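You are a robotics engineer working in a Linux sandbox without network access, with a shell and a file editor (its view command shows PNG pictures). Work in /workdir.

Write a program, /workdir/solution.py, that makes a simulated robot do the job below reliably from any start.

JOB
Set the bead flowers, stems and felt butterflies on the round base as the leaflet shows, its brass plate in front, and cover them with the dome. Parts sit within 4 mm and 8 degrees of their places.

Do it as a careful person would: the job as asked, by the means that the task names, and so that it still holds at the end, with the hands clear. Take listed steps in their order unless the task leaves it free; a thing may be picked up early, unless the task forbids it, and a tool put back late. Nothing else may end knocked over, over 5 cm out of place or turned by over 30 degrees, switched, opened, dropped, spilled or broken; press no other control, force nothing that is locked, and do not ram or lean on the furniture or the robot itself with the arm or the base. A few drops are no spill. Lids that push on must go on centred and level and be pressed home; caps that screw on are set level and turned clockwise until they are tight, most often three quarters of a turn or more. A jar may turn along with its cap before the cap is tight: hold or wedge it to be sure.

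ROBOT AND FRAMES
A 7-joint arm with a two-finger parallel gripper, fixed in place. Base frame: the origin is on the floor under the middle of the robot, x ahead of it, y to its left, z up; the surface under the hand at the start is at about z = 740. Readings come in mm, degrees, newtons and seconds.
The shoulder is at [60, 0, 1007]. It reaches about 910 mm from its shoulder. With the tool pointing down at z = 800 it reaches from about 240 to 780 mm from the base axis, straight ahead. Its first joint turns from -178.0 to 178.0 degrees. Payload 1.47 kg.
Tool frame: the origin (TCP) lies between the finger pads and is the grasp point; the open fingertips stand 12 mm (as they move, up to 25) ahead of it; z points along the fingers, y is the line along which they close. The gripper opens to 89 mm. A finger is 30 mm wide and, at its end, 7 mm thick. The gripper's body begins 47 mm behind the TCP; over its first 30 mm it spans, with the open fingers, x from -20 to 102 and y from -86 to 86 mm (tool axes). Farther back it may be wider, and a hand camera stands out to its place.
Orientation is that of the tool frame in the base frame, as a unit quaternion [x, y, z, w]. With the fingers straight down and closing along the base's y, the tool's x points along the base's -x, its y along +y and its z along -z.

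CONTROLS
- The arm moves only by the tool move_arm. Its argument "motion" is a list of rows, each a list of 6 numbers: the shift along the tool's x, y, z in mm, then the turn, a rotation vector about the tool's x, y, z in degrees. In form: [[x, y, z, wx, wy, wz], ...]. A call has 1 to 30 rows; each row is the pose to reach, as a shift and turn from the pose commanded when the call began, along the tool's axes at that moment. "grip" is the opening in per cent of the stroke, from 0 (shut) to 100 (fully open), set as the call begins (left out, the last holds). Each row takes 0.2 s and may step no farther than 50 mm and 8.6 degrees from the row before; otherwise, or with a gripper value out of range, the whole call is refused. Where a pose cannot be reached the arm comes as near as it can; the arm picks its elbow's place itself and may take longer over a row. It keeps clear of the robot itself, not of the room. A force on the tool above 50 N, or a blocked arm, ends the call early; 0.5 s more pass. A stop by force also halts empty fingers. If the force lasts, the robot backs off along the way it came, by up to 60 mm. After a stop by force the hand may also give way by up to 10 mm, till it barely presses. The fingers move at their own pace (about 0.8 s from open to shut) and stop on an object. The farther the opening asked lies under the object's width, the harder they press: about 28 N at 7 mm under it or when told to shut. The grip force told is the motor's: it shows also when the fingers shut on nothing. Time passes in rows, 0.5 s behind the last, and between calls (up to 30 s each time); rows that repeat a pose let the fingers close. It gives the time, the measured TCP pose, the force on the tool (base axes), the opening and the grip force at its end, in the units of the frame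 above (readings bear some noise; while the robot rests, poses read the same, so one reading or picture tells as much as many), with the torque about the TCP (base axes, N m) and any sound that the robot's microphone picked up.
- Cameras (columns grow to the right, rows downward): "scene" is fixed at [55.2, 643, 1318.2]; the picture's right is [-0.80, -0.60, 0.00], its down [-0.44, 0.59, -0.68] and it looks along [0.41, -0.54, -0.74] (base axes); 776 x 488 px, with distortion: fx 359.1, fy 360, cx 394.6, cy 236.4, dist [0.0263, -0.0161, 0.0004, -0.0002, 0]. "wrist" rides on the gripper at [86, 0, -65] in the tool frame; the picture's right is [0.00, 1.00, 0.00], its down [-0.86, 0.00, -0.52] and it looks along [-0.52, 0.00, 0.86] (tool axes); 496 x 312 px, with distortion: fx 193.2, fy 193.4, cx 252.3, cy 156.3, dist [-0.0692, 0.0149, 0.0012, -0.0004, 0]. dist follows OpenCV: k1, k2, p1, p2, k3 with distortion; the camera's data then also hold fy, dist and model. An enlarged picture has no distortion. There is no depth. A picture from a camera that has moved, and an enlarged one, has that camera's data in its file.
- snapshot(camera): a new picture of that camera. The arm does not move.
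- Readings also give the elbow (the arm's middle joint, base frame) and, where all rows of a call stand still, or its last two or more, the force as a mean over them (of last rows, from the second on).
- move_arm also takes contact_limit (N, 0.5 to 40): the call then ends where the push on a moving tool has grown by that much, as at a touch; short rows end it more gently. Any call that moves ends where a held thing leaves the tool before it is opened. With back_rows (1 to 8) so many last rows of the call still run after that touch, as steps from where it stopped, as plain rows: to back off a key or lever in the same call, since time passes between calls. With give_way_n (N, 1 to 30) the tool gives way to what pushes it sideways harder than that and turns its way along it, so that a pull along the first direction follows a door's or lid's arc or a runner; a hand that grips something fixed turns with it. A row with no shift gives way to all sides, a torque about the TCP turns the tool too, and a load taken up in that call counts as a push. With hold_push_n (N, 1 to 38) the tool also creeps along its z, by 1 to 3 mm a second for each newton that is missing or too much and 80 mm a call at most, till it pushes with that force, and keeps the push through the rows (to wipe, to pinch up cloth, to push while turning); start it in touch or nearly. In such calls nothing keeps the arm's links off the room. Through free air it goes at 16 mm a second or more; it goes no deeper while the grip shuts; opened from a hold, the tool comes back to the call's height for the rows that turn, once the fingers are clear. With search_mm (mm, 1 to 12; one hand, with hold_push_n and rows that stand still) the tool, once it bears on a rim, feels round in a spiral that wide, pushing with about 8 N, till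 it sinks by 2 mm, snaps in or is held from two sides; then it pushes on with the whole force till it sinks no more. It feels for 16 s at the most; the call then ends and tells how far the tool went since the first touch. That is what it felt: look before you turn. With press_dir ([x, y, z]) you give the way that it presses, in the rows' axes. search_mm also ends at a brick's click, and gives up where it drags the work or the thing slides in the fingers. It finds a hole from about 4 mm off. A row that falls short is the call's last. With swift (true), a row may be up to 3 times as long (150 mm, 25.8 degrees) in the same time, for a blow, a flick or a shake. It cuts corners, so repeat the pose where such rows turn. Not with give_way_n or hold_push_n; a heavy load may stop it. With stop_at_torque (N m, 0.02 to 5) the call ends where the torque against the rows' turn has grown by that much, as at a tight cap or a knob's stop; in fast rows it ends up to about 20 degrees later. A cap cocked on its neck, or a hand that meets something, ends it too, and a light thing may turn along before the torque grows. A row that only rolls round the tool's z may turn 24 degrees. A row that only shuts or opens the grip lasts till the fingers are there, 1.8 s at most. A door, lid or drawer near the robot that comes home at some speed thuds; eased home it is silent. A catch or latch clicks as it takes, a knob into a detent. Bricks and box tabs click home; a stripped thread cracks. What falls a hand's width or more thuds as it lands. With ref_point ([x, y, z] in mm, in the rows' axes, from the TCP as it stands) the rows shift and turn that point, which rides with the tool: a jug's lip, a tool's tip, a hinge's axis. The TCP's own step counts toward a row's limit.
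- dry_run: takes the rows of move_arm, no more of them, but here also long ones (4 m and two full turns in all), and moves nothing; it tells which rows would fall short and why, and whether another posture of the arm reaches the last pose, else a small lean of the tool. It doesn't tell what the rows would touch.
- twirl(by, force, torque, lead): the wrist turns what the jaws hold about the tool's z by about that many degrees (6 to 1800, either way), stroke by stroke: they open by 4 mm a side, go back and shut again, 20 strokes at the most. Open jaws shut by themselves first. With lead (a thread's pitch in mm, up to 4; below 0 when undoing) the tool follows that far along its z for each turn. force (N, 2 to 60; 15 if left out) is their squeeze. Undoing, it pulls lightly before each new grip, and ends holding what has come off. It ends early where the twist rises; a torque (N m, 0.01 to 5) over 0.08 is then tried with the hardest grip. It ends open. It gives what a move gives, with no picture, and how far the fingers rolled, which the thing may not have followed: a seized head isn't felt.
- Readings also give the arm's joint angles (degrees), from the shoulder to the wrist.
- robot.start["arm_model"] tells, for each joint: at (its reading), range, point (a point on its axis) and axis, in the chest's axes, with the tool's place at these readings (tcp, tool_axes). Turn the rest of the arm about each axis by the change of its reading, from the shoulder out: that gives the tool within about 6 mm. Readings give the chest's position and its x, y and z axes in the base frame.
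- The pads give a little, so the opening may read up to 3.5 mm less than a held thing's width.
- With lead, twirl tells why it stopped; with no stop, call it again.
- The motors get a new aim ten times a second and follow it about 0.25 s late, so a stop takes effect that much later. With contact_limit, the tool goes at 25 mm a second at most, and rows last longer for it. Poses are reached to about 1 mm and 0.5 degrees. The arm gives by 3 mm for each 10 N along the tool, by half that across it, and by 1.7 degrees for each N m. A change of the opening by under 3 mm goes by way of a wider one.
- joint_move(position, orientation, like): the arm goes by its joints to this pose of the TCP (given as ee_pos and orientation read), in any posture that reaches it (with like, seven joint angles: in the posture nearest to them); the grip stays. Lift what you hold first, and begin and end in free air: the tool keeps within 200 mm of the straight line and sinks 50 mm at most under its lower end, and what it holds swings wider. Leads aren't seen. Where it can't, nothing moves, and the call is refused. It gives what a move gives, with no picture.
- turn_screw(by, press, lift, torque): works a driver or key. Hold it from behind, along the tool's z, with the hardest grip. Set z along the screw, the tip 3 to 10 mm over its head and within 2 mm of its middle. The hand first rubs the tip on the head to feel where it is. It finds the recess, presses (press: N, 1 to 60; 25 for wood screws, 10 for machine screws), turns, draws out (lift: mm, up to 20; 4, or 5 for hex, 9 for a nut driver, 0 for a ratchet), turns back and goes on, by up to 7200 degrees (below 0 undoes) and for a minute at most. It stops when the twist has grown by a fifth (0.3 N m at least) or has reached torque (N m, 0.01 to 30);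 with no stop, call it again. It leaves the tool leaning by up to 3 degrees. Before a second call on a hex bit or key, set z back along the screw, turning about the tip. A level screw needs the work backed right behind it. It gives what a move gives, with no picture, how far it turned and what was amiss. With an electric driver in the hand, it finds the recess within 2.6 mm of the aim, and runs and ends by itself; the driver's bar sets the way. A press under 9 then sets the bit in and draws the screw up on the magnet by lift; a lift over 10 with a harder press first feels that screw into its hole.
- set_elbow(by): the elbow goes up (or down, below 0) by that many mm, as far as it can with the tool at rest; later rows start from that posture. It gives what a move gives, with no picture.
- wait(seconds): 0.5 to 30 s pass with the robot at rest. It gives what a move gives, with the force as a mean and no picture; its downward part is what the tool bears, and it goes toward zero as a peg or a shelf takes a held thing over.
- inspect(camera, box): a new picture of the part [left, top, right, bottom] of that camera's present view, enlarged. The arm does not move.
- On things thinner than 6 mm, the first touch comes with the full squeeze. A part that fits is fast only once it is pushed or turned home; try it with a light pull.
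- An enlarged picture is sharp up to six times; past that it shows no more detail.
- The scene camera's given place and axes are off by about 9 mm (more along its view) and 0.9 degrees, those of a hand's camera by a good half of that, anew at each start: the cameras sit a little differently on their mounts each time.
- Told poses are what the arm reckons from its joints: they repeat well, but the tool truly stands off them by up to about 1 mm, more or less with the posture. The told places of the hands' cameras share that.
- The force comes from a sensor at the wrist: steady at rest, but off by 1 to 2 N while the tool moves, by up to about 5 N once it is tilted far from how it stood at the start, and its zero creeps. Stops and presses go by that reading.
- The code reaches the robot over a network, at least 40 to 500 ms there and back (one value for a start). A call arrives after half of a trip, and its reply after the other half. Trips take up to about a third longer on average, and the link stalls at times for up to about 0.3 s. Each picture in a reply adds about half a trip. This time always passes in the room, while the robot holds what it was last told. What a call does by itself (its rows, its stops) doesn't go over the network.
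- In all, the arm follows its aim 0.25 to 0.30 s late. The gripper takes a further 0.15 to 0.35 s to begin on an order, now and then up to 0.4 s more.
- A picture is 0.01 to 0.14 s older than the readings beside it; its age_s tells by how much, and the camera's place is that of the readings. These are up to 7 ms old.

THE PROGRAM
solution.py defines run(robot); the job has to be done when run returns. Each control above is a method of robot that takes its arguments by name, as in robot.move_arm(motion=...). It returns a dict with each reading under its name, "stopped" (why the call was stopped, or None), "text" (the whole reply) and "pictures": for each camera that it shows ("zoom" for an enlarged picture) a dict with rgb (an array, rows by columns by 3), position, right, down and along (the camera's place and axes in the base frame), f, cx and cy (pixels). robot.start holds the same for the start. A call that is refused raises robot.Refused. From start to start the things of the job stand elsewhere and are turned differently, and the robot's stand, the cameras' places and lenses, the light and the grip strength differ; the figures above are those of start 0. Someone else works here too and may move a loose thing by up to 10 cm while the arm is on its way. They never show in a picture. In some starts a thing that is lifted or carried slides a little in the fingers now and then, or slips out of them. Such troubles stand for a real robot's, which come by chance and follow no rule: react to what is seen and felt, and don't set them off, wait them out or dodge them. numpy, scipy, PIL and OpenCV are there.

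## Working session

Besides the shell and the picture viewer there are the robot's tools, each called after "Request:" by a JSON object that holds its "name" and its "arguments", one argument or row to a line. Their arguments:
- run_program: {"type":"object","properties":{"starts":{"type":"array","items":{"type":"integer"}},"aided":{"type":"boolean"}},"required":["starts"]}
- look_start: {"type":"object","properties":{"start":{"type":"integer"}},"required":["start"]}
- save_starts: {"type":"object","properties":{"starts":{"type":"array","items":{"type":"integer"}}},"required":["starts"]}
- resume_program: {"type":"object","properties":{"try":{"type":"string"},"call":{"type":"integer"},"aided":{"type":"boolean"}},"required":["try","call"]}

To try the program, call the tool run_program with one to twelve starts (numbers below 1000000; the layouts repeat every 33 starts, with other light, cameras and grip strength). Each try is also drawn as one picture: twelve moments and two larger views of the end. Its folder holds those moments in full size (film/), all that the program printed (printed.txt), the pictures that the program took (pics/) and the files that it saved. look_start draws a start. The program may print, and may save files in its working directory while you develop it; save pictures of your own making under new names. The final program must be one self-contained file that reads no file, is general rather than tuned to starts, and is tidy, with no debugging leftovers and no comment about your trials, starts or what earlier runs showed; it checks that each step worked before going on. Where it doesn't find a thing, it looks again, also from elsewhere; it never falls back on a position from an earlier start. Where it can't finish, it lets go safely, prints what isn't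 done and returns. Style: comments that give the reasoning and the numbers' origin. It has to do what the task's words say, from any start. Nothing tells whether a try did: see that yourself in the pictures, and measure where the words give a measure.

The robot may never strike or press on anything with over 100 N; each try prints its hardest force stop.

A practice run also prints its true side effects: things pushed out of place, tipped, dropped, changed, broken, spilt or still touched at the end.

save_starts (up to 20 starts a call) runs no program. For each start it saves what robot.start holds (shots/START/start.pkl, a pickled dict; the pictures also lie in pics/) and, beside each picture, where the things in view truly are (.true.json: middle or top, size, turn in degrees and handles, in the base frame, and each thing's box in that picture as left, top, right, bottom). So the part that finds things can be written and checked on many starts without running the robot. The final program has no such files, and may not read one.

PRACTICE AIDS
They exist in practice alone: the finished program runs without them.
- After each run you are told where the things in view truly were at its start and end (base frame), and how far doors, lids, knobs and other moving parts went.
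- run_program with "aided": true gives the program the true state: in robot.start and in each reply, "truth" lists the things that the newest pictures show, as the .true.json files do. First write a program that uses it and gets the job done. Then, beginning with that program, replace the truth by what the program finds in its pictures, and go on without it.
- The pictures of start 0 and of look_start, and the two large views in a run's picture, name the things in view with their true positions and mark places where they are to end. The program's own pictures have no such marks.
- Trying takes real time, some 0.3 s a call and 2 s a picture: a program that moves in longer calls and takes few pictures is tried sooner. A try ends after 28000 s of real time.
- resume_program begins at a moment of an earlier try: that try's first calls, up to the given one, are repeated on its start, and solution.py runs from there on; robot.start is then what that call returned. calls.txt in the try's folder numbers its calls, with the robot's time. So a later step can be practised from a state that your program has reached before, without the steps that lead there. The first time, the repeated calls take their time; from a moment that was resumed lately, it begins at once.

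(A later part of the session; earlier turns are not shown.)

```bash
cd /workdir && cat src/p3c_search.py; cat logw.py; cat dv.py; cat ts.sh tf.py th.py vf.py
```

```text
# ---------------------------------------------------------------------------------- the things of the job

STEM_LENGTHS = dict(short=51.5, medium=75.5, long=99.5)
SOCKET_DEPTH = 11.
UPRIGHT = np.eye(3)

# The ways in which a fallen part can rest, as turns from upright: the faces of its hull that hold its middle.
FALLEN = dict(flower=[(56, 0, 0), (90, 0, 0), (180, 0, 0)], stem=[(87, 0, 0)], dome=[],
              butterfly=[(59, 0, 0), (-61, 0, 0), (0, 52, 0), (0, -52, 0), (180, 0, 0)])


class Part:
    """A thing to be set. Its colour is centred on the point spot and covers about radius mm round it."""

    def __init__(self, name, kind, shape, colour, spot, radius, stem=None):
        self.name, self.kind, self.shape, self.colour, self.stem = name, kind, shape, colour, stem
        self.spot, self.radius = spot * UP, radius
        self.points = np.concatenate([one.points for one in shape])
        self.has_pin = kind in ('flower', 'stem')
        self.pose = None  # where it was last seen
        self.failed = []  # the tool's poses at grips that came to nothing
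        self.pushed = np.zeros(3)  # the way in which it was last pushed
        self.tries, self.done = 0, False
        # Points on its surface, at most some 12 mm apart, and boxes round it: both for keeping clear.
        if kind == 'dome':
            glass = [(91, z) for z in range(0, 101, 12)] + [(86, 112), (76, 122), (64, 129), (50, 133), (35, 135)]
            self.body = np.concatenate([self.points[::3]] + [ring(r, z, 48) for r, z in glass])
        else:
            self.body = np.concatenate([self.points[::2]] + [ring(2.9, z, 4) for z in np.arange(0, spot, 6)])
        clouds = [self.body] if kind == 'dome' else [one.points for one in shape]
        self.boxes = np.array([(cloud.min(0), cloud.max(0)) for cloud in clouds])

    def __str__(self):
        return 'the dome' if self.kind == 'dome' else f'the {self.name} {self.kind}'

    def shape_at(self, pose):
        """A pin that stands may have its foot hidden in a hole."""
        if self.has_pin and pose.tilt < 25:
            return [one._replace(sunk=HOLE_DEPTH + .5) for one in self.shape]
        return self.shape

    def support(self, pose, view):
        return support(self.shape_at(pose), pose, view)

    def fit(self, pose, views, shift, tilt, reach=4.):
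        """Fits about the spot. Of the turns, that about the own axis is only told for a butterfly."""
        spin = tilt * (self.kind == 'butterfly')
        if self.kind in ('dome', 'flower') and pose.tilt < 15:
            # These right themselves, and their round heads tell no tilt.
            pose, tilt = Pose(pose.at(self.spot) - self.spot, UPRIGHT), 0
        frame = Pose(pose.at(self.spot), pose.R)
        return fit(self.shape_at(pose), pose, views, (shift, shift, shift, tilt, tilt, spin), reach, frame)

    def align(self, pose, view, half, yaws):
        """(support, pose) after the best of these turns about the vertical and level shifts by up to half mm."""
        if self.kind != 'butterfly' and not 15 < pose.tilt < 165:
            yaws = [0]
        spot, shape = pose.at(self.spot), self.shape_at(pose)
        return max((best_shift(shape, pose.turned(rz(yaw), spot), view, half) for yaw in yaws), key=first)

    def settle(self, pose, view):
        """(support, pose) after a fit to one view, which keeps the spot's height since it cannot tell distance."""
        tilt = 3 * (self.kind != 'dome')
        pose = fit(self.shape_at(pose), pose, [view], (4, 4, 0, tilt, tilt, 8), 4, Pose(pose.at(self.spot), UPRIGHT))
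        return self.support(pose, view), pose


def leaflet_parts():
    """The parts in the order of the leaflet's steps 2 to 7."""
    flowers = [Part(name, 'flower', flower_shape(name), name, 25, 14) for name in ('red', 'yellow', 'pink')]
    stems = [Part(name, 'stem', stem_shape(length, bead), bead, length - 17, 6)
             for (name, length), bead in zip(STEM_LENGTHS.items(), ('green', 'white', 'black'))]
    butterflies = [Part(name, 'butterfly', butterfly_shape(name), name, 26, 24, stem)
                   for name, stem in zip(('orange', 'blue', 'purple'), stems)]
    return flowers + stems + butterflies + [Part('dome', 'dome', KNOB, 'walnut', 152, 13)]


def find_board(view, base):
    """Pose of the felt, with y pointing away from the robot: the best of all rectangles near the base."""
    step, best = 5, (0, None)
    points = grid(vec(base.p[:2], BOARD_Z), 650, step)
    pixels = view.project(points)
    felt = (view.sample(likeness(view, 'felt'), pixels) - .5) * view.inside(pixels)
    around, out = grid(0, 420, step), bearing(base.p - SHOULDER)
    for yaw in np.arange(out - 180, out, 3):
        beyond = (np.abs(around @ rz(yaw))[..., :2] - FELT[0].points.max(0)[:2]).max(-1)
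        border = -np.sign(beyond) * (np.abs(beyond) < 25)
        score = cv2.filter2D(felt.astype(np.float32), -1, border / np.abs(border).sum())
        cell = np.unravel_index(score.argmax(), score.shape)
        if score[cell] > best[0]:
            best = score[cell], Pose(points[cell], rz(yaw))
    return best[1] and fit(FELT, best[1], [view], (20, 20, 0, 0, 0, 4), reach=16)


def blobs(view, part, centre, half, room):
    """Points at centre's height, behind which the picture shows a patch of the part's colour and size."""
    step, radius = 2, part.radius
    points = grid(centre, half, step)
    pixels = view.project(points)
    seen = view.inside(pixels) & (view.depth(points) > 40) & room.on_table(points)
    like = cv2.filter2D(view.sample(likeness(view, part.colour), pixels), -1, disc(step, radius))
    # A patch stands out from both sides in every direction, which a mere edge does not.
    beside = [np.roll(like, cells, (0, 1)) for cells in np.rint(ring((2 * radius + 3) / step, n=8)[:, :2]).astype(int)]
    score = (like - np.sort(beside, axis=0)[4:7].mean(0)) * seen
    # Black and white patches are many, so more of them are followed up.
    return [points[cell] for cell in peaks(score, radius // step + 3, 12 if part.kind == 'stem' else 4, .06)]


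def resting(part, axes, eye, point, room):
    """The poses with these axes in which the part rests on something, its spot on the line from eye through point."""
    def at(height):
        return Pose(eye + (point - eye) * (height + lift[2] - eye[2]) / (point[2] - eye[2]) - lift, axes)

    lift, fallen = axes @ part.spot, axes[2, 2] < .99
    for floor in (room.base.p[2], room.felt):
        if fallen:
            height = floor - (part.points @ axes[2]).min()
        elif floor > room.felt:
            height = floor - HOLE_DEPTH * part.has_pin - LEDGE_DROP * (part.kind == 'dome')
        else:
            height = floor + PEG_HEIGHT * (part.kind == 'butterfly')
        if norm((at(height).at(part.spot) - room.base.p)[:2]) < 90:
            break
    # What has fallen may also have come to lie on a rack or on another part.
    raised = [at(height + up) for up in (16, 32) if fallen]
    return [at(height)] + [pose for pose in raised if room.bears(pose.at(part.spot))]


def search(part, views, centre, half, room):
    """Poses, standing or fallen, in which the views seem to show the part: (support, pose), best first."""
    stances = [UPRIGHT] + [rot(turn) for turn in FALLEN[part.kind]]
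    yaws, guesses = range(0, 360, 6 if part.kind == 'stem' else 12), []
    for view in views:
        for blob in blobs(view, part, vec(centre[:2], room.felt + .7 * part.spot[2]), half, room):
            guesses += [(*part.align(pose, view, .6 * part.radius, yaws), view)
                        for axes in stances for pose in resting(part, axes, view.eye.p, blob, room)]
    found = [part.settle(pose, view) for _, pose, view in ranked(guesses)[:10]]
    # From above, a fallen part may look much like a standing one; standing is the likelier.
    return ranked((score * (1 if pose.tilt < 15 else .9), pose) for score, pose in found)


def rethink(part, pose, views, room):
    """Of all the ways in which the part may lie with its spot about where the pose has it, the best borne out.

    One view often fits two stances, such as a flower's from above and below. Several views also tell the
    height, and so rule out the stances that would reach into the floor.
    """
    def merit(pose, half):
        seen = np.mean([best_shift(part.shape_at(pose), pose, view, half)[0] for view in views])
        return seen - max(room.sunk(part, pose) - 2 - half, 0) / 10

    spot, guesses = pose.at(part.spot), []
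    for turn in [(0, 0, 0)] + FALLEN[part.kind]:
        yaws = range(0, 360 if turn[0] % 180 or part.kind == 'butterfly' else 1, 6 if part.kind == 'stem' else 12)
        poses = [Pose(spot - axes @ part.spot, axes) for axes in (rz(yaw) @ rot(turn) for yaw in yaws)]
        guesses += ranked((merit(guess, 3), guess) for guess in poses)[:2]
    fits = [part.fit(part.fit(guess, views, 3, 8, 5), views, 2, 3) for _, guess in ranked(guesses)[:4]]
    return ranked([(merit(pose, 0) + .04, pose)] + [(merit(other, 0), other) for other in fits])[0][1]


import pickle as _pk, time as _tm, os as _os, traceback as _tb
import builtins as _b
_print=_b.print
_F=open('trace.txt','w')
def _P(*a,**k):
    _print(*a,file=_F); _F.flush()
def print(*a,**k):
    _P(*a)
    if str(a[0])[:1].isupper(): _print(*a)
_NAMES=dict(red='red bead flower',yellow='yellow bead flower',pink='pink bead flower',short='short brass stem',medium='medium brass stem',long='long brass stem',orange='orange felt butterfly',blue='blue felt butterfly',purple='purple felt butterfly',dome='clear display dome',base='round walnut base')
class _Log:
    """development only: records every reply"""
    def __init__(s,r):
        s._r=r; s.start=r.start; s.Refused=r.Refused; s.L=[('start',{},r.start)]; s.fits=[]
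    def __getattr__(s,n):
        f=getattr(s._r,n)
        def g(**k):
            o=f(**k); s.L.append((n,k,o)); i=len(s.L)-1
            for p in o.get('pictures',{}).values(): p['call']=i
            if n=='move_arm': o=dict(o); s.L[-1]=(n,k,dict(o,pictures={}))
            if n not in('snapshot','inspect','dry_run'):
                _P(f"  [{i}] {n[:4]} {len(k.get('motion',[]))} t={o['time']} p={o['ee_pos']} F={o['contact_force']} w={o['gripper_width']} j={[round(x) for x in o['joint angles']]}",*[f'{a}={b if not isinstance(b,float) else round(b,1)}' for a,b in k.items() if a not in('motion','position','orientation','like')],o['stopped'] or '')
                if o['stopped'] and 'contact_limit' not in k: _P('     TEXT',o['text'][:400].replace('\n',' | '))
            else: _P(f'  [{i}] pic')
            return o
        return g
    def save(s):
        _pk.dump(s.L,open('log.pkl','wb')); _pk.dump(s.fits,open('fits.pkl','wb')); _pk.dump(_STATES,open('states.pkl','wb'))
_vi=View.__init__
def _vinit(self,picture,*a,**k):
    _vi(self,picture,*a,**k); self.call=picture.get('call',0); self.args=(a,k)
View.__init__=_vinit
_fit=fit
def fit(shape,pose,views,*a,**k):
    out=_fit(shape,pose,views,*a,**k)
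    import sys
    who=sys._getframe(1).f_code.co_name
    if who in('fit','settle'): who+='_'+sys._getframe(2).f_code.co_name.strip('<>')
    _R.fits.append((who,[tuple(p) for p in shape],tuple(pose),tuple(out),[(v.call,v.args) for v in views]))
    return out
_STATES={}
def _state(j):
    T=lambda p: None if p is None else tuple(p)
    return dict(base=T(j.base),board=T(j.board),me=j.arm.mount_error,gains=j.arm.gains,lens={k:v for k,v in j.arm.lens.items()},parts=[(T(p.pose),p.done) for p in j.parts],load=j.load and j.parts.index(j.load),held=T(j.held),skew=j.skew,pose=T(j.arm.pose),hold=getattr(j,'hold',None) and tuple(j.hold))
def _hook(name):
    f=getattr(Job,name)
    def g(self,*a,**k):
        n=len(_R.L)-1+_OFF; _STATES[n]=_state(self); _P(f'== {name} {a[0] if a else ""} after call {n}')
        return f(self,*a,**k)
    setattr(Job,name,g)
for _n in ('set_part','recover','turn_base','review'):
    if hasattr(Job,_n): _hook(_n)
_OFF=0
_ji=Job.__init__
def _jinit(self,robot):
    global _OFF
    S=None
    if robot.start['time']>0:
        run_,n=open('/workdir/resume.txt').read().split(); _OFF=int(n)
        import glob as _g
        S=_pk.load(open(_g.glob(f'/workdir/runs/{run_}*')[0]+'/states.pkl','rb'))[_OFF]
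        robot.start=dict(robot.L[0][2]); 
        if 'ee_pos' not in robot.start: robot.start=dict(robot._r.wait(seconds=.5)); _OFF+=1
        robot.start['pictures']={'wrist':S['lens']}
    _ji(self,robot)
    if S:
        P=lambda t: None if t is None else Pose(*t)
        self.base,self.board,self.held,self.skew=P(S['base']),P(S['board']),P(S['held']),S['skew']
        self.arm.mount_error,self.arm.gains,self.arm.pose=S['me'],S['gains'],P(S['pose'])
        for p,(q,d) in zip(self.parts,S['parts']): p.pose,p.done=P(q),d
        self.load=None if S['load'] is None else self.parts[S['load']]
        if S.get('hold'): self.hold=Hold(*S['hold'])
Job.__init__=_jinit
_run=run
def run(robot):
    global _R
    _R=r=_Log(robot)
    try: _run(r)
    except Exception: _P(_tb.format_exc()); raise
    finally: r.save()
# --- drop hook: /workdir/drops.txt holds "<number of parts to drop> <seed> [names]"
import random as _rnd
_send=Arm.send
_DROP={}
def _jinit2(self,robot,_ji=Job.__init__):
    global _JOB
    _ji(self,robot); _JOB=self
    try: words=open('/workdir/drops.txt').read().split()
    except OSError: words=[]
    if words:
        g=_rnd.Random(int(words[1])+int(robot.start['pictures']['wrist']['rgb'].sum()))
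        for n in g.sample(words[2:] or [p.name for p in self.parts[:-1]],int(words[0])): _DROP[n]=[g.uniform(15,200),0.]
        _P('DROP plan',_DROP)
Job.__init__=_jinit2
def _dsend(self,poses,opening=None,**o):
    part=_JOB.load; d=part and _DROP.get(part.name)
    if d and opening is None:
        last=self.pose.p
        for i,q in enumerate(poses):
            d[1]+=norm(q.p-last); last=q.p
            if d[1]>d[0]:
                del _DROP[part.name]
                s=_send(self,poses[:i+1],None,**o)
                _send(self,[self.pose],min(self.opening+8,OPEN)); _send(self,[self.pose],0)
                _P('DROP',part,'at',self.pose.p.round(),'board',_JOB.board.inverse().at(self.pose.p).round())
                return 'the held thing left the tool'
    return _send(self,poses,opening,**o)
Arm.send=_dsend
"""dev helpers: load the source parts into one namespace"""
import pickle,glob,sys,time
exec(''.join(open(f).read() for f in sorted(glob.glob('/workdir/src/p*.py'))))
from tg import tile
NAMES=dict(red='red bead flower',yellow='yellow bead flower',pink='pink bead flower',short='short brass stem',medium='medium brass stem',long='long brass stem',orange='orange felt butterfly',blue='blue felt butterfly',purple='purple felt butterfly',dome='clear display dome',base='round walnut base',board='grey bead board')
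def load(run): return pickle.load(open(glob.glob(f'/workdir/runs/{run}/log.pkl')[0],'rb'))
def pic(o): return o['pictures'].get('zoom') or o['pictures']['wrist']
def truth(L,upto=None):
    T={}
    for n,k,o in L[:upto]:
        for t in o.get('truth') or []: T[t['name']]=t
    return {k:T[v] for k,v in NAMES.items() if v in T}
def bgr(rgb,gamma=1.): return (255*np.clip(rgb/255.,0,1)**gamma).astype(np.uint8)[...,::-1].copy()
LEN=dict(short=51.5,medium=75.5,long=99.5); BEAD=dict(short='green',medium='white',long='black')
SH={**{k:flower_shape(k) for k in('red','yellow','pink')},**{k:stem_shape(LEN[k],BEAD[k]) for k in LEN},**{k:butterfly_shape(k) for k in('blue','purple','orange')},'dome':KNOB,'base':RIM+PLATE,'board':FELT}
def tpose(t,k): return Pose(vec(t['centre'][:2],{'base':780,'board':750}.get(k,t['foot_top_z'][0])),rz(t['yaw']))
def draw(view,items,scale=1,crop=None,text=''):
    im=cv2.resize(bgr(view.rgb*110/max(np.median(view.rgb),20),.8),None,fx=scale,fy=scale,interpolation=cv2.INTER_CUBIC); A=[]
    for shape,pose,*col in items:
        for l in outlines(shape,pose,view):
            for p in l.pixels: q=(p+.5)*scale-.5; A.append(q); cv2.circle(im,(int(q[0]*8),int(q[1]*8)),6,col[0] if col else (0,255,0),-1,cv2.LINE_AA,3)
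    if crop and A:
        c=(np.min(A,0)+np.max(A,0))/2; im=cv2.getRectSubPix(im,crop,tuple(np.round(c)))
    im=im[::-1,::-1].copy(); cv2.putText(im,text,(2,12),0,.4,(0,255,255)); return im
class _Rb:
    Refused=RuntimeError
def job_at(run,call):
    """Job as it was at a saved state"""
    r=glob.glob(f'/workdir/runs/{run}*')[0]; S=pickle.load(open(r+'/states.pkl','rb')); S=S[max(k for k in S if k<=call)]
    L=pickle.load(open(r+'/log.pkl','rb')); rb=_Rb(); rb.start=dict([o for n,k,o in L[:call+1] if 'ee_pos' in o][-1],pictures={'wrist':S['lens']}); rb.start.setdefault('stopped',None)
    j=Job(rb); P=lambda t: None if t is None else Pose(*t)
    j.base,j.board=P(S['base']),P(S['board']); j.arm.mount_error,j.arm.gains=S['me'],S['gains']
    for p,(q,d) in zip(j.parts,S['parts']): p.pose,p.done=P(q),d
    j.held=P(S['held']); j.load=None if S['load'] is None else j.parts[S['load']]; j.hold=S['hold'] and Hold(*S['hold']); j.skew=S['skew']
    return j,L,pickle.load(open(r+'/fits.pkl','rb'))
def views_of(L,vs): return [View(pic(L[c][2]),*a,**k) for c,(a,k) in vs]
#!/bin/bash
# ts.sh run: only the unusual lines
cd /workdir/runs; for d in $1*; do echo "--- $d"; grep -E "^elsewhere|^Trouble|^unseen|^candidate|^refind|^check .* (0\.[6-9]|[1-9]\.?)[0-9]* \[|^enter .* [2-9] |Error|File|^put down|^Lean|^Not|^nudge|^DROP the|^plan .* (inf|[1-9][0-9]\.)|^examine .*\] (1[5-9]|[2-9][0-9]|1[0-9][0-9])\.[0-9] " $d/trace.txt | cut -c1-130 | awk '!/getting clear/ || c++<2' | uniq | head -${2:-30}; done
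"""tf.py run-prefix: true final errors, and things that moved"""
from dv import *
for r in sorted(glob.glob(f'/workdir/runs/{sys.argv[1]}*')):
    try: L=pickle.load(open(r+'/log.pkl','rb'))
    except Exception: continue
    T=truth(L)
    if 'base' not in T: continue
    b=Pose(vec(T['base']['centre'][:2],780),rz(T['base']['yaw'])); out=[f"turn {wrap(T['base']['yaw']-T['board']['yaw']):.0f}"]
    Z=dict(red=780,yellow=780,pink=780,short=790,medium=802,long=815,orange=822,blue=846,purple=871,dome=853)
    for k,z in Z.items():
        h=dict(orange='short',blue='medium',purple='long').get(k,k); t=T.get(k)
        if not t: out.append(k+' ?'); continue
        e=vec(t['centre'])-vec(b.at(HOLES.get(h,vec(0,0,0)))[:2],z)
        out.append(f"{k[:3]} {norm(e):.1f}/{t['tilt']}"+(f"/{wrap(t['yaw']-T['base']['yaw']):.0f}" if h!=k else ''))
    print(r.split('/')[-1],*out,sep=' | ')
    last={}
    for c,(n,k,o) in enumerate(L):
        if 'ee_pos' in o: tcp=vec(o['ee_pos'])
        for t in o.get('truth') or []:
            p=vec(t['centre']); q=last.get(t['name'])
            if q is not None and norm(p-q[0])>8 and norm(p-tcp)>90 and abs(p[2]-q[0][2])<25: print('   moved',t['name'],'calls',q[1],c,q[0],p,'tilt',t['tilt'])
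            last[t['name']]=(p,c)
"""th.py run name first last: history of the true state"""
from dv import *
L=load(sys.argv[1]+'*'); last=None
for c in range(int(sys.argv[3]),min(int(sys.argv[4]),len(L))):
    o=L[c][2]
    s=[(t['name'][:4],t['centre'],t['yaw'],t.get('tilt'),t['foot_top_z']) for t in o.get('truth',[]) or [] if any(n in t['name'] for n in sys.argv[2].split(','))]
    if s and s!=last: print(c,L[c][0][:4],o.get('ee_pos'),o.get('gripper_width'),*s); last=s
"""vf.py run who-filter first last : overlays of fits"""
from dv import *
run=glob.glob(f'runs/{sys.argv[1]}*')[0]; L=pickle.load(open(run+'/log.pkl','rb')); F=pickle.load(open(run+'/fits.pkl','rb')); ims={}
a,b=int(sys.argv[3]),int(sys.argv[4]); sc=float(sys.argv[5]) if len(sys.argv)>5 else 1.
for who,shape,p0,p1,views in F:
    if sys.argv[2]!='all' and who not in sys.argv[2].split(','): continue
    for call,(args,kw) in views:
        if a<=call<=b: ims.setdefault(call,[args,[],who])[1].append(([Piece(*p) for p in shape],Pose(*p1)))
out=[draw(View(pic(L[c][2]),*args),items[-3:],sc,None,f'{c} {who}') for c,(args,items,who) in sorted(ims.items())]
print(len(out)); cv2.imwrite('m.png',tile(out[:16],min(4 if sc<=1 else 3,len(out))))
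```

```bash
cd /workdir && cat src/p3a_base.py src/p3b_shapes.py; ls runs | tail -30; cat mk.sh ed.py
```

```text
# ---------------------------------------------------------------------------------- the base's holes

# Heights and sizes, measured in calibrated pictures. The base's frame has its origin in the middle
# of the platform, x to the right and y to the back; the brass plate lies at -y.
BOARD_Z, BASE_Z, HOLE_DEPTH, LEDGE_DROP = 750., 780., 16., 8.
HOLES = dict(red=(0, -53), yellow=(-50, 35), pink=(50, 35), short=(36, -18), medium=(-36, -18), long=(0, 22))
HOLES = {name: vec(place, 0) for name, place in HOLES.items()}


def disc(step, outer, inner=0., reach=None):
    """Averaging kernel over a disc or ring, for maps with that step."""
    r = np.linalg.norm(grid(0, reach or outer, step), axis=-1)
    mask = ((r >= inner) & (r <= outer)).astype(np.float32)
    return mask / mask.sum()


def peaks(score, apart, count, least):
    """Cells of the highest local maxima, best first."""
    tops = (score >= cv2.dilate(score, np.ones((2 * apart + 1,) * 2, np.uint8))) & (score > least)
    return sorted(zip(*np.nonzero(tops)), key=lambda cell: -score[cell])[:count]


def brown_discs(view):
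    """Where the base may be, as (score, point): discs of its size that are redder than all round them.

    Only differences of log(red / blue) count, so the camera's colour cast drops out.
    """
    step = 4
    points = grid(vec(300, 0, BASE_Z - LEDGE_DROP), 950, step)
    pixels = view.project(points)
    seen = (view.inside(pixels) & (view.depth(points) > 50)).astype(np.float32)
    smooth = cv2.blur(view.rgb, (3, 3)) + 6
    redness = view.sample(np.log(smooth[..., 0] / smooth[..., 2]), pixels) * seen

    def mean(kernel):
        share = cv2.filter2D(seen, -1, kernel)
        return np.where(share > .4, cv2.filter2D(redness, -1, kernel) / np.maximum(share, .4), np.nan)

    around = grid(0, 130, step)
    sector = np.floor(np.arctan2(around[..., 1], around[..., 0]) / np.pi * 4) % 8
    drops = []
    for k in range(8):
        inner, outer = (disc(step, *radii, reach=130) * (sector == k) for radii in ((92, 50), (130, 108)))
        drops.append(mean(inner / inner.sum()) - mean(outer / outer.sum()))
    # The worst two sectors are left out, since a finger or the board's frame may lie there.
    score = np.sort(np.nan_to_num(drops), axis=0)[2:5].mean(0).astype(np.float32)
    return [(score[cell], vec(points[cell][:2], BASE_Z)) for cell in peaks(score, 25, 3, .06)]


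def hole_map(view, centre, half):
    """Level points around centre, and how much each looks like a dark hole in a bright brass ring."""
    step = .5
    points = grid(centre, half, step)
    pixels = view.project(points)
    light = np.log(view.sample(view.rgb[..., :2].mean(-1), pixels) + 8)
    score = cv2.filter2D(light, -1, disc(step, 4.6, 3.6, 5) - disc(step, 2.5, 0, 5))
    return points, score * cv2.erode(view.inside(pixels).astype(np.uint8), np.ones((21, 21), np.uint8))


def hole_centre(view, point):
    """Fits a circle to the step from the dark hole to its ring, along 32 rays."""
    light = cv2.GaussianBlur(view.rgb[..., :2].mean(-1), (0, 0), .6)
    rays, radii = ring(1, n=32), np.arange(1.5, 4.6, .05)
    for _ in range(2):
        pixels = view.project(point + rays[:, None] * radii[:, None])
        profiles = map_coordinates(light, [pixels[..., 1], pixels[..., 0]], mode='nearest')
        edge = radii[np.gradient(profiles, axis=1).argmax(1)]
        circle = least_squares(lambda x: rays[:, :2] @ x[:2] + x[2] - edge, [0, 0, 3.1], loss='cauchy', f_scale=.15)
        point = point + vec(circle.x[:2], 0)
    return point


def match_holes(view, centre, slack):
    """The empty base's pose and its holes by name, from one picture; None without five holes in pattern."""
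    points, score = hole_map(view, centre, 65 + slack)
    found = np.array([points[cell] for cell in peaks(score, 10, 12, .2)]).reshape(-1, 3)
    pattern, best = np.array(list(HOLES.values())), None
    for a, b in permutations(found, 2):
        for p, q in combinations(pattern, 2):
            if abs(norm(a - b) / norm(p - q) - 1) < .07:
                turn = rz(bearing(b - a) - bearing(q - p))
                pose = Pose((a + b) / 2 - turn @ (p + q) / 2, turn)
                gaps = np.linalg.norm(pose.at(pattern)[:, None] - found, axis=2)
                misfit = np.minimum(gaps.min(1), 4).sum()
                if (gaps.min(1) < 4).sum() >= 5 and (best is None or misfit < best[0]):
                    best = misfit, pose, gaps
    if best is None:
        return None
    return best[1], {name: hole_centre(view, found[gaps.argmin()])
                     for name, gaps in zip(HOLES, best[2]) if gaps.min() < 4}


def calibrate(sightings, base):
    """The camera's mount error and the base's pose that explain the holes' pixels in all views.

    sightings are (view, hole's name, pixel). The task gives the mount's error as some 5 mm and 0.5 degrees.
    """
    def misfit(x):
        pose, rest = Pose(x[6:9], rz(x[9])), [x[:3] / 5, x[3:6] / .5, x[8:9] - BASE_Z]
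        for view, name, pixel in sightings:
            point = pose.at(HOLES[name])
            rest.append((view.correct(x[:6]).project(point) - pixel) * view.depth(point) / view.f / .2)
        return np.concatenate(rest)

    fit = least_squares(misfit, vec(np.zeros(6), base.p, base.yaw), loss='soft_l1')
    return fit.x[:6], Pose(fit.x[6:9], rz(fit.x[9])), .2 * float(np.median(np.abs(fit.fun[7:])))


# ---------------------------------------------------------------------------------- shapes

# Hue, its half width, least and most saturation of each material, with the grey felt as white point.
COLOURS = {
    'red': (-4, 13, .33, 2), 'pink': (-29, 17, .27, 2), 'yellow': (49, 10, .42, 2), 'green': (130, 45, .28, 2),
    'blue': (-148, 30, .26, 2), 'purple': (-75, 30, .19, 2), 'orange': (37, 22, .5, 2),
    'blue patch': (-161, 13, .24, .6), 'purple patch': (-57, 17, .17, .46), 'orange patch': (51, 12, .42, 2),
    'brass': (39, 14, .48, 2), 'walnut': (21, 9, .13, .6), 'felt': (0, 360, -1, .16)}


def likeness(view, colour):
    """Picture of how much each pixel is of that colour. Only its differences count, 1 being a full step."""
    if colour not in view.maps:
        hue, saturation, value = cv2.split(cv2.cvtColor(view.smooth, cv2.COLOR_RGB2HSV))
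        saturation = saturation * value / (value + 5)  # the grain in dark places is no colour
        if colour in ('white', 'black'):
            like = np.log2(value + 5) * (1.5 if colour == 'white' else -1) - 4 * saturation
        else:
            middle, half, least, most = COLOURS[colour]
            margins = (half - np.abs(wrap(hue - middle))) / 8, (saturation - least) / .14, (most - saturation) / .14
            like = np.clip(np.minimum.reduce(margins) + .5, 0, 1)
        view.maps[colour] = like.astype(np.float32)
    return view.maps[colour]


# A shape is a list of convex pieces. band is how far a piece's colour reaches in from its outline, samples
# how many places of the outline are looked at, and of two pieces that with the nearer anchor hides the other.
# trust weighs its edges in a fit (at 0 it only hides others), and what lies under the height sunk is not seen.
Piece = namedtuple('Piece', 'points colour band samples anchor trust sunk')


def piece(points, colour, band, samples, anchor=None, trust=1.):
    points = np.concatenate(points)
    return Piece(points, colour, band, samples, points.mean(0) if anchor is None else anchor, trust, -np.inf)


def placed(shape, pose, trust):
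    return [one._replace(points=pose.at(one.points), anchor=pose.at(one.anchor), trust=trust) for one in shape]


def turned(profile, colour, band, samples, **more):
    """Piece that is round about the z axis, from (radius, height) pairs."""
    return piece([ring(radius, z, 36 if radius > 8 else 20) for radius, z in profile], colour, band, samples, **more)


def flower_shape(colour):
    """Origin at the pin's foot."""
    return [turned([(6, 16), (14.6, 20), (14.6, 25), (8.5, 30), (1.5, 32)], colour, 3, 60),
            turned([(2.3, 0), (2.9, .6), (2.9, 16)], 'brass', 1.5, 50)]


def stem_shape(length, bead):
    """Origin at the foot."""
    return [turned([(2.3, 0), (2.9, .6), (2.9, length - 23)], 'brass', 1.5, 70),
            turned([(5.2, length - 23), (6.7, length - 20), (6.7, length - 14), (5.7, length - 11.5)], bead, 2, 24,
                   trust=1. if bead == 'green' else .5),
            turned([(2.9, length - 11.5), (2.9, length - .8), (2.1, length)], 'brass', 1.5, 24)]


# Outlines in the wing's plane, which rises by 27 degrees: (out from the body, toward the head).
WINGS = ([(3.5, 3), (5, .5), (10, -.8), (16, -1), (22, .3), (27, 3.5), (31, 9), (33.5, 15), (34, 20), (32.5, 22.8),
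          (29, 23.8), (24, 22.8), (17, 19), (10, 13), (5, 7.5)],
         [(3.3, -2), (8, -1), (15, -2), (22, -4), (26, -7.5), (27.8, -12), (27.5, -17), (25, -21), (20, -23),
          (14, -22), (8, -17), (4, -10)])
PATCHES = ([(10.1, 5.6), (13.1, 4.4), (17.6, 4.3), (21.4, 5.2), (23.8, 7.2), (25.5, 10.2), (26.2, 14.5), (25.2, 16.8),
            (22.3, 17.3), (18.7, 16), (14.5, 12.4), (10.9, 8.3)],
           [(8.1, -6.3), (10.5, -5.8), (16.2, -7.2), (19.4, -8.4), (20.8, -11), (20.8, -15), (19.3, -17.6),
            (16.5, -18.3), (13, -16.8), (10, -13.4), (8.2, -9)])


def butterfly_shape(colour):
    """Origin in the socket's mouth, the head toward y."""
    pieces = [turned([(5.7, 0), (6.8, 2), (6.8, 9), (6, 11)], 'brass', 1.5, 40),
              piece([ring(r, y, 12)[:, [0, 2, 1]] + 17.7 * UP for r, y in ((1.5, -17), (4.7, -9), (4.7, 9), (2.8, 16))],
                    'black', 1.5, 16, trust=.3)]
    for side in (1, -1):
        out, up = vec(side * .891, 0, .454), vec(-side * .454, 0, .891)
        for wing, patch in zip(WINGS, PATCHES):
            wing, patch = (np.array(flat) @ [out, [0, 1, 0]] + 19.65 * UP for flat in (wing, patch))
            pieces += [piece([wing - .6 * up, wing - 3.2 * up], colour, 5, 16, anchor=wing.mean(0), trust=.3),
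                       piece([patch], colour + ' patch', 1.5, 20, anchor=wing.mean(0) + .1 * up)]
    return pieces


# The dome is known by its knob; the origin is in the middle of the glass's rim.
KNOB = [turned([(10.5, 140.5), (13.9, 146), (13.9, 157), (12.7, 161)], 'walnut', 3, 60)]
# The board's felt, and the base's rim, brass plate and holes. The first two are less exact marks than the holes.
FELT = [piece([[(x, y, 0) for x in (-362, 362) for y in (-157, 157)]], 'felt', 6, 160)]
RIM = [turned([(98, -30), (100, -28), (100, -10), (98, -8)], 'walnut', 5, 90, anchor=-500 * UP, trust=.03)]
PLATE = [piece([[(x, y, .3) for x in (-18, 18) for y in (-79, -71)]], 'brass', 2, 30, trust=.1)]
HOLE = [turned([(3.1, 0)], 'black', 1.5, 16)]

SEEN = .3  # support from which a thing counts as seen; other things of its colour reach about that
Outline = namedtuple('Outline', 'piece points pixels normals scale')


def outlines(shape, pose, view):
    """The visible outline of each piece: points of the shape, their pixels, outward normals and pixels per mm."""
    found, covers = [], []
    for one in sorted(shape, key=lambda one: norm(pose.at(one.anchor) - view.eye.p)):
        corners = view.project(pose.at(one.points))
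        loop = cv2.convexHull(corners.astype(np.float32), returnPoints=False)[:, 0]
        if len(loop) < 3:
            continue
        sides = corners[np.roll(loop, -1)] - corners[loop]
        normals = unit(sides[:, ::-1] * [1, -1])
        if one.trust:
            # Half the samples go by length and half by corner, so that the ends of a thin rod count too.
            lengths = np.linalg.norm(sides, axis=1)
            lengths = lengths / lengths.sum() + 1 / len(loop)
            along = (np.arange(one.samples) + .5) / one.samples * lengths.sum()
            side = np.searchsorted(np.cumsum(lengths), along)
            share = ((np.cumsum(lengths)[side] - along) / lengths[side])[:, None]
            points = share * one.points[loop[side]] + (1 - share) * one.points[np.roll(loop, -1)[side]]
            world = pose.at(points)
            pixels, scale = view.project(world), view.f[0] / np.maximum(view.depth(world), 1)
            free = view.inside(pixels, 3) & (view.depth(world) > 30) & (points[:, 2] > one.sunk)
            for starts, outward in covers:
                free &= ((pixels[:, None] - starts) * outward).sum(-1).max(1) > .4 * scale
            if free.any():
                found.append(Outline(one, points[free], pixels[free], normals[side][free], scale[free]))
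        covers.append((corners[loop], normals))
    return found


def across(line, offsets):
    """Pixels along the outline's normals, at offsets in mm: (points, offsets, 2)."""
    return line.pixels[:, None] + line.normals[:, None] * (line.scale[:, None] * offsets)[..., None]


def supports(shape, pose, view, shifts):
    """Share of the shape's outline, 0 to 1, at which the picture steps from the piece's colour to another.

    There is one value for each of the (n, 2) shifts of the outline, in pixels.
    """
    total, count = np.zeros(len(shifts)), 0
    for line in outlines(shape, pose, view):
        depths = np.array([-1, -.5, .5, 1]) * max(line.piece.band, 2 / line.scale.mean())
        probes = across(line, depths).reshape(-1, 2) + shifts[:, None]
        values = view.sample(likeness(view, line.piece.colour), probes).reshape(len(shifts), -1, 4)
        total += np.clip(values @ [.5, .5, -.5, -.5], -.3, 1).sum(1)
        count += len(line.points)
    # A shape that is mostly off the picture must not score by the little that shows.
    return total / max(count, .3 * sum(one.samples for one in shape if one.trust))


def support(shape, pose, view):
    return float(supports(shape, pose, view, np.zeros((1, 2)))[0])


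def edges(shape, pose, view, reach):
    """Seeks the true outline within reach mm of the shape's: points, their pixels, normals per mm and weights."""
    found = []
    for line in outlines(shape, pose, view):
        pitch = max(.5 / line.scale.mean(), reach / 30)
        band, span = max(int(line.piece.band / pitch), 3), max(int(reach / pitch), 3)
        offsets = np.arange(-span - band, span + band + 1) * pitch
        probes = across(line, offsets)
        sums = np.cumsum(view.sample(likeness(view, line.piece.colour), probes), axis=1)
        step = np.clip((2 * sums[:, band:-band] - sums[:, :-2 * band] - sums[:, 2 * band:]) / band, 0, 1)
        # The colour's step picks the edge; the steepest change of light places it, without the colour's bias.
        slope = np.linalg.norm(np.gradient(view.sample(view.smooth, probes), axis=1), axis=2)[:, band:-band]
        offsets = offsets[band:-band]
        merit = step ** 2 * (slope + .3 * slope.max(1, keepdims=True)) * np.exp(-.5 * (offsets / offsets[-1]) ** 2)
        best = merit.argmax(1)
        near = merit ** 3 * (np.abs(np.arange(len(offsets)) - best[:, None]) <= 2)
        offset = near @ offsets / (near.sum(1) + 1e-12)
        weight = np.clip(2 * step[np.arange(len(best)), best] - .3, 0, 1) * line.piece.trust
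        found.append((line.points, line.pixels + line.normals * (offset * line.scale)[:, None],
                      line.normals / line.scale[:, None], weight))
    return [np.concatenate(column) for column in zip(*found)]


def fit(shape, pose, views, slack, reach=4., frame=None):
    """The pose near the given one at which the shape's outline lies on the edges in the views.

    slack is the doubt in the given pose: three shifts and three turns in frame (by default the base
    frame's axes at the shape's origin). The search narrows from reach mm to 1.
    """
    frame = frame or Pose(pose.p, np.eye(3))
    local, slack = frame.inverse() @ pose, np.maximum(vec(slack), 1e-3)

    def moved(x):
        return frame @ Pose(x[:3], rot(x[3:6])) @ local

    x = np.zeros(7)  # the last is by how much blur and thresholds swell the outline
    prior = np.diag(1 / vec(slack, .2) ** 2)
    for width in np.geomspace(reach, 1, 3 + int(2 * np.log2(reach))):
        seen = [(view, *columns) for view in views if (columns := edges(shape, moved(x), view, width))]
        if not seen:
            break

        def misfit(y):
            place = moved(y)
            return np.concatenate([((view.project(place.at(points)) - pixels) * normals).sum(1) + y[6]
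                                   for view, points, pixels, normals, _ in seen])

        errors = misfit(x)
        slopes = np.stack([(misfit(x + .01 * unit_step) - errors) / .01 for unit_step in np.eye(7)], 1)
        trust, change = np.concatenate([weights for *_, weights in seen]), np.zeros(7)
        for _ in range(6):
            # Neighbouring edges err alike, so each counts as if it were good to 0.6 mm only.
            weights = trust / (1 + ((errors + slopes @ change) / (.3 * width)) ** 2) / .6 ** 2
            change = -np.linalg.solve(slopes.T * weights @ slopes + prior, slopes.T @ (weights * errors) + prior @ x)
        x = x + change
    return Pose(moved(x).p, trued(moved(x).R))


def best_shift(shape, pose, view, half):
    """(support, pose) after the best level shift by up to half mm."""
    moves, middle = grid(0, half, max(half / 6, 1)).reshape(-1, 3), pose.at(shape[0].points.mean(0))
    scores = supports(shape, pose, view, view.project(middle + moves) - view.project(middle))
    return scores.max(), pose.shifted(moves[scores.argmax()])


def triangulate(points, poses, views):
    """The one pose that shows the points in each view where that view's own pose shows them."""
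    def moved(x):
        return Pose(poses[0].p + x[:3], rot(x[3:]) @ poses[0].R)

    def misfit(x):
        # The weak pull toward the first pose settles a round part's turn about its own axis.
        return np.concatenate([x / 30] + [(view.project(moved(x).at(points)) - view.project(pose.at(points))).ravel()
                                          for pose, view in zip(poses, views)])

    return moved(least_squares(misfit, np.zeros(6)).x)
015_start8
016_start4
017_start0
017_start10
017_start11
017_start12
017_start13
017_start14
017_start15
017_start2
017_start4
017_start6
017_start7
017_start9
018_start16
018_start17
018_start19
018_start20
018_start21
018_start22
018_start33
018_start34
019_start35
019_start36
019_start37
019_start39
019_start41
019_start44
019_start46
019_start47
#!/bin/bash
cd /workdir; cat src/p*.py logw.py > solution.py; python -m pyflakes solution.py 2>/dev/null; python -c "import ast;ast.parse(open('solution.py').read())"; wc -l solution.py
def sub(f,a,b):
    f='/workdir/src/'+f+'.py'; s=open(f).read(); assert s.count(a)==1,(f,a,s.count(a)); open(f,'w').write(s.replace(a,b))
def between(f,a,z,b):
    f='/workdir/src/'+f+'.py'; s=open(f).read(); assert s.count(a)==1,(f,a,s.count(a)); i=s.index(a); j=s.index(z,i+1); open(f,'w').write(s[:i]+b+s[j:])
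```

```bash
cd /workdir && grep -n -B8 -A3 "met something" runs/019_start36/trace.txt | cut -c1-220 | head -70
```

```text
408-  [287] pic
409-  [288] move 13 t=563.5 p=[335.3, 434.9, 811.8] F=[0.2, 0.1, -0.3] w=28.9 j=[56, 21, 2, 117, -1, 42, 103] grip=33.1 
410-  [289] pic
411-examine the medium stem [0.95 0.94] [304.4 388.4 752.6] 85.1 122.3
412-plan the medium stem inf
413-grip the medium stem 13.4 yaw -148 lean 0 own -85 [10.5  0.  22. ]
414-  [290] move 14 t=567.6 p=[345.5, 412.8, 803.9] F=[0.3, 0.4, -0.3] w=28.9 j=[42, 20, 14, 121, -8, 40, 29] grip=33.1 
415-  [291] move 7 t=569.6 p=[345.9, 413.1, 788.0] F=[0.1, 0.5, 0.0] w=28.9 j=[42, 22, 14, 121, -9, 38, 30] contact_limit=4 stopped in row 6: the force on the tool changed by as much as was asked; the commanded pose now 
416:Trouble: the fingers met something beside the medium stem
417-== recover  after call 291
418-  [292] move 1 t=570.9 p=[345.2, 413.1, 788.2] F=[-0.9, 2.0, -0.6] w=34.8 j=[42, 22, 14, 121, -9, 38, 30] grip=39.3 
419-  [293] move 7 t=573.1 p=[345.4, 412.8, 827.8] F=[0.0, 0.8, -0.4] w=34.8 j=[41, 18, 15, 120, -7, 43, 28] 
--
423-  [296] move 13 t=579.0 p=[336.1, 436.5, 811.9] F=[0.2, 0.4, -0.5] w=28.9 j=[54, 21, 4, 117, -2, 42, 104] grip=33.1 
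424-  [297] pic
425-examine the medium stem [0.94 0.92] [304.4 388.2 752.6] 85.2 122.5
426-plan the medium stem inf
427-grip the medium stem 13.4 yaw 32 lean 0 own 85 [-10.5   0.   22. ]
428-  [298] move 21 t=584.7 p=[340.3, 425.5, 808.6] F=[0.5, 0.6, -0.5] w=28.9 j=[33, 22, 25, 118, -14, 42, -17] grip=33.1 
429-  [299] move 21 t=589.6 p=[344.8, 413.3, 803.6] F=[0.5, 0.5, -0.5] w=28.9 j=[10, 29, 48, 119, -30, 45, -136] grip=33.1 
430-  [300] move 7 t=591.9 p=[343.8, 413.8, 782.1] F=[-1.1, 1.8, -0.6] w=28.3 j=[12, 31, 45, 120, -33, 42, -134] contact_limit=4 stopped in row 7: the force on the tool changed by as much as was asked; the commanded pose
431:Trouble: the fingers met something beside the medium stem
432-== recover  after call 300
433-  [301] move 1 t=593.0 p=[344.0, 414.0, 782.5] F=[-2.4, 1.8, 0.4] w=34.4 j=[12, 31, 45, 119, -33, 43, -134] grip=38.6 
434-  [302] move 7 t=595.1 p=[344.9, 413.3, 822.4] F=[0.0, 0.6, -0.6] w=34.4 j=[8, 26, 50, 119, -28, 47, -137] 
--
438-  [305] pic
439-  [306] move 13 t=607.3 p=[336.7, 436.0, 812.3] F=[0.3, 0.3, -0.5] w=29.6 j=[50, 21, 8, 117, -4, 42, 106] grip=33.1 
440-  [307] pic
441-examine the medium stem [0.94 0.91] [304.7 388.2 752.8] 85.0 122.4
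442-plan the medium stem inf
443-grip the medium stem 13.4 yaw -148 lean 0 own -85 [10.5 -0.  22. ]
444-  [308] move 14 t=611.5 p=[345.6, 413.9, 804.1] F=[0.0, 0.6, -0.6] w=29.6 j=[36, 21, 20, 120, -11, 40, 31] grip=33.1 
445-  [309] move 7 t=613.5 p=[346.0, 413.1, 786.2] F=[0.2, 0.7, -0.6] w=29.6 j=[37, 23, 19, 121, -12, 38, 32] contact_limit=4 stopped in row 7: the force on the tool changed by as much as was asked; the commanded pose no
446:Trouble: the fingers met something beside the medium stem
447-== recover  after call 309
448-  [310] move 1 t=614.8 p=[345.7, 413.7, 787.5] F=[-1.1, 1.2, 1.7] w=35.5 j=[37, 23, 19, 121, -12, 38, 32] grip=40.1 
449-  [311] move 7 t=617.0 p=[345.4, 413.0, 826.6] F=[0.1, 0.6, -0.7] w=35.5 j=[36, 18, 20, 120, -10, 43, 30] 
--
453-  [314] move 13 t=622.9 p=[336.4, 437.4, 813.0] F=[-0.1, 0.2, -0.8] w=29.6 j=[49, 21, 9, 117, -4, 42, 106] grip=33.1 
454-  [315] pic
455-examine the medium stem [0.94 0.91] [304.7 388.2 752.9] 84.8 122.4
456-plan the medium stem inf
457-grip the medium stem 13.4 yaw 32 lean 0 own 85 [ 0.  0. 20.]
458-  [316] move 21 t=628.6 p=[345.2, 428.6, 807.9] F=[0.3, 0.4, -0.5] w=29.6 j=[28, 24, 29, 117, -17, 43, -15] grip=33.1 
459-  [317] move 21 t=633.6 p=[354.6, 419.4, 803.4] F=[0.4, 0.2, -0.6] w=29.6 j=[7, 33, 52, 116, -36, 48, -133] grip=33.1 
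460-  [318] move 7 t=635.3 p=[353.9, 419.3, 793.8] F=[-0.2, 0.7, 0.5] w=29.6 j=[8, 34, 51, 116, -37, 47, -132] contact_limit=4 stopped in row 5: the force on the tool changed by as much as was asked; the commanded pose n
461:Trouble: the fingers met something beside the medium stem
462-== recover  after call 318
463-  [319] move 1 t=636.6 p=[353.5, 418.7, 793.2] F=[-1.7, 1.5, -0.4] w=35.1 j=[7, 34, 51, 117, -37, 47, -132] grip=40.1 
464-  [320] move 7 t=638.9 p=[354.2, 419.0, 833.6] F=[0.4, 0.8, -1.1] w=35.5 j=[4, 30, 55, 116, -32, 51, -135] 
--
468-  [323] pic
469-  [324] move 13 t=651.0 p=[336.8, 437.0, 812.6] F=[0.1, 0.3, -0.7] w=29.6 j=[47, 22, 11, 117, -6, 42, 107] grip=33.1 
470-  [325] pic
471-examine the medium stem [0.94 0.92] [304.3 388.1 752.4] 85.4 122.5
472-plan the medium stem inf
473-grip the medium stem 13.4 yaw -148 lean 0 own -85 [10.5  0.  22. ]
474-  [326] move 14 t=655.2 p=[344.8, 413.4, 803.4] F=[0.2, 0.9, -0.7] w=29.6 j=[33, 21, 23, 121, -13, 40, 33] grip=33.1 
475-  [327] move 7 t=657.4 p=[344.6, 412.8, 782.4] F=[-1.3, 1.2, -0.9] w=29.3 j=[34, 24, 22, 121, -15, 37, 34] contact_limit=4 stopped in row 7: the force on the tool changed by as much as was asked; the commanded pose n
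476:Trouble: the fingers met something beside the medium stem
477-== recover  after call 327
478-  [328] move 1 t=658.5 p=[344.0, 414.0, 783.3] F=[-1.7, 2.1, 0.1] w=34.8 j=[34, 24, 22, 121, -15, 38, 34] grip=39.8 
479-  [329] move 7 t=660.7 p=[345.2, 413.5, 823.0] F=[0.5, 0.6, -0.9] w=35.1 j=[32, 19, 24, 120, -11, 43, 31] 
```

```bash
cd /workdir && grep -n -B4 -A1 "met something" runs/019_start46/trace.txt | cut -c1-220 | head -50; grep -c "met something" runs/*/trace.txt | grep -v ":0"
```

```text
451-plan the medium stem 18.13
452-grip the medium stem 13.4 yaw -197 lean -6 own -92 [10.5  0.  22. ]
453-  [316] move 12 t=634.1 p=[257.6, 516.9, 802.2] F=[-0.5, -0.4, -0.2] w=28.7 j=[60, 29, 12, 108, -16, 46, 100] grip=33.1 
454-  [317] move 7 t=635.9 p=[257.9, 517.6, 790.3] F=[0.9, 0.4, 0.3] w=28.7 j=[61, 30, 11, 108, -17, 44, 101] contact_limit=4 stopped in row 6: the force on the tool changed by as much as was asked; the commanded pose no
455:Trouble: the fingers met something beside the medium stem
456-== recover  after call 317
--
468-plan the medium stem 16.27
469-grip the medium stem 13.4 yaw -17 lean 6 own 92 [-10.5   0.   22. ]
470-  [327] move 18 t=654.8 p=[256.7, 518.3, 803.1] F=[-0.6, -0.1, 0.0] w=29.7 j=[36, 35, 40, 106, -36, 51, -68] grip=33.1 
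471-  [328] move 7 t=656.6 p=[258.0, 518.2, 790.1] F=[1.1, 0.3, -0.1] w=29.7 j=[37, 37, 39, 106, -38, 50, -67] contact_limit=4 stopped in row 6: the force on the tool changed by as much as was asked; the commanded pose n
472:Trouble: the fingers met something beside the medium stem
473-== recover  after call 328
--
489-  [340] move 2 t=679.8 p=[263.2, 504.0, 854.3] F=[-0.6, -0.5, -0.2] w=29.7 j=[44, 23, 26, 108, -13, 51, 16] 
490-  [341] move 14 t=683.4 p=[257.0, 518.0, 854.5] F=[-0.3, -0.3, -0.4] w=29.7 j=[61, 24, 12, 106, -14, 52, 97] grip=33.1 
491-  [342] move 4 t=685.0 p=[256.6, 518.6, 803.0] F=[-0.2, -0.6, 0.0] w=29.7 j=[62, 29, 11, 107, -16, 46, 99] 
492-  [343] move 7 t=686.8 p=[257.5, 518.6, 790.1] F=[0.5, -0.3, -0.3] w=29.0 j=[62, 30, 10, 108, -16, 44, 100] contact_limit=4 stopped in row 6: the force on the tool changed by as much as was asked; the commanded pose 
493:Trouble: the fingers met something beside the medium stem
494-== recover  after call 343
--
506-plan the medium stem 15.44
507-grip the medium stem 13.4 yaw -17 lean 6 own 92 [-10.5   0.   22. ]
508-  [353] move 18 t=705.2 p=[257.0, 517.5, 803.0] F=[-0.5, -0.4, -0.2] w=30.0 j=[37, 35, 39, 106, -36, 51, -68] grip=33.1 
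509-  [354] move 7 t=707.0 p=[257.2, 517.9, 790.4] F=[-0.2, -1.2, 0.9] w=30.0 j=[37, 36, 38, 106, -37, 50, -67] contact_limit=4 stopped in row 6: the force on the tool changed by as much as was asked; the commanded pose 
510:Trouble: the fingers met something beside the medium stem
511-== recover  after call 354
--
527-  [366] move 2 t=730.0 p=[263.4, 504.3, 854.5] F=[-0.1, -0.4, -0.5] w=29.7 j=[45, 23, 25, 109, -13, 51, 17] 
528-  [367] move 14 t=733.6 p=[257.8, 517.4, 854.0] F=[-0.2, -0.5, -0.4] w=29.7 j=[61, 23, 11, 106, -13, 51, 97] grip=33.1 
529-  [368] move 4 t=735.2 p=[257.6, 518.7, 802.6] F=[-0.2, -0.8, -0.3] w=29.7 j=[62, 28, 10, 108, -15, 45, 99] 
530-  [369] move 7 t=737.0 p=[258.3, 518.4, 789.7] F=[0.7, -0.2, -0.3] w=29.7 j=[62, 30, 10, 108, -16, 43, 99] contact_limit=4 stopped in row 6: the force on the tool changed by as much as was asked; the commanded pose n
531:Trouble: the fingers met something beside the medium stem
532-== recover  after call 369
--
544-plan the medium stem 16.09
545-grip the medium stem 13.4 yaw -17 lean 6 own 92 [-10.5   0.   22. ]
546-  [379] move 18 t=756.1 p=[256.5, 517.9, 802.9] F=[-0.3, -0.5, -0.4] w=29.7 j=[37, 35, 38, 106, -35, 51, -68] grip=33.1 
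547-  [380] move 7 t=757.9 p=[256.2, 518.5, 790.7] F=[-0.1, -0.8, 0.6] w=29.7 j=[38, 36, 38, 106, -36, 50, -68] contact_limit=4 stopped in row 6: the force on the tool changed by as much as was asked; the commanded pose 
548:Trouble: the fingers met something beside the medium stem
549-== recover  after call 380
runs/015_start14/trace.txt:3
runs/015_start18/trace.txt:3
runs/015_start4/trace.txt:3
runs/018_start16/trace.txt:1
runs/019_start36/trace.txt:5
runs/019_start46/trace.txt:6
```

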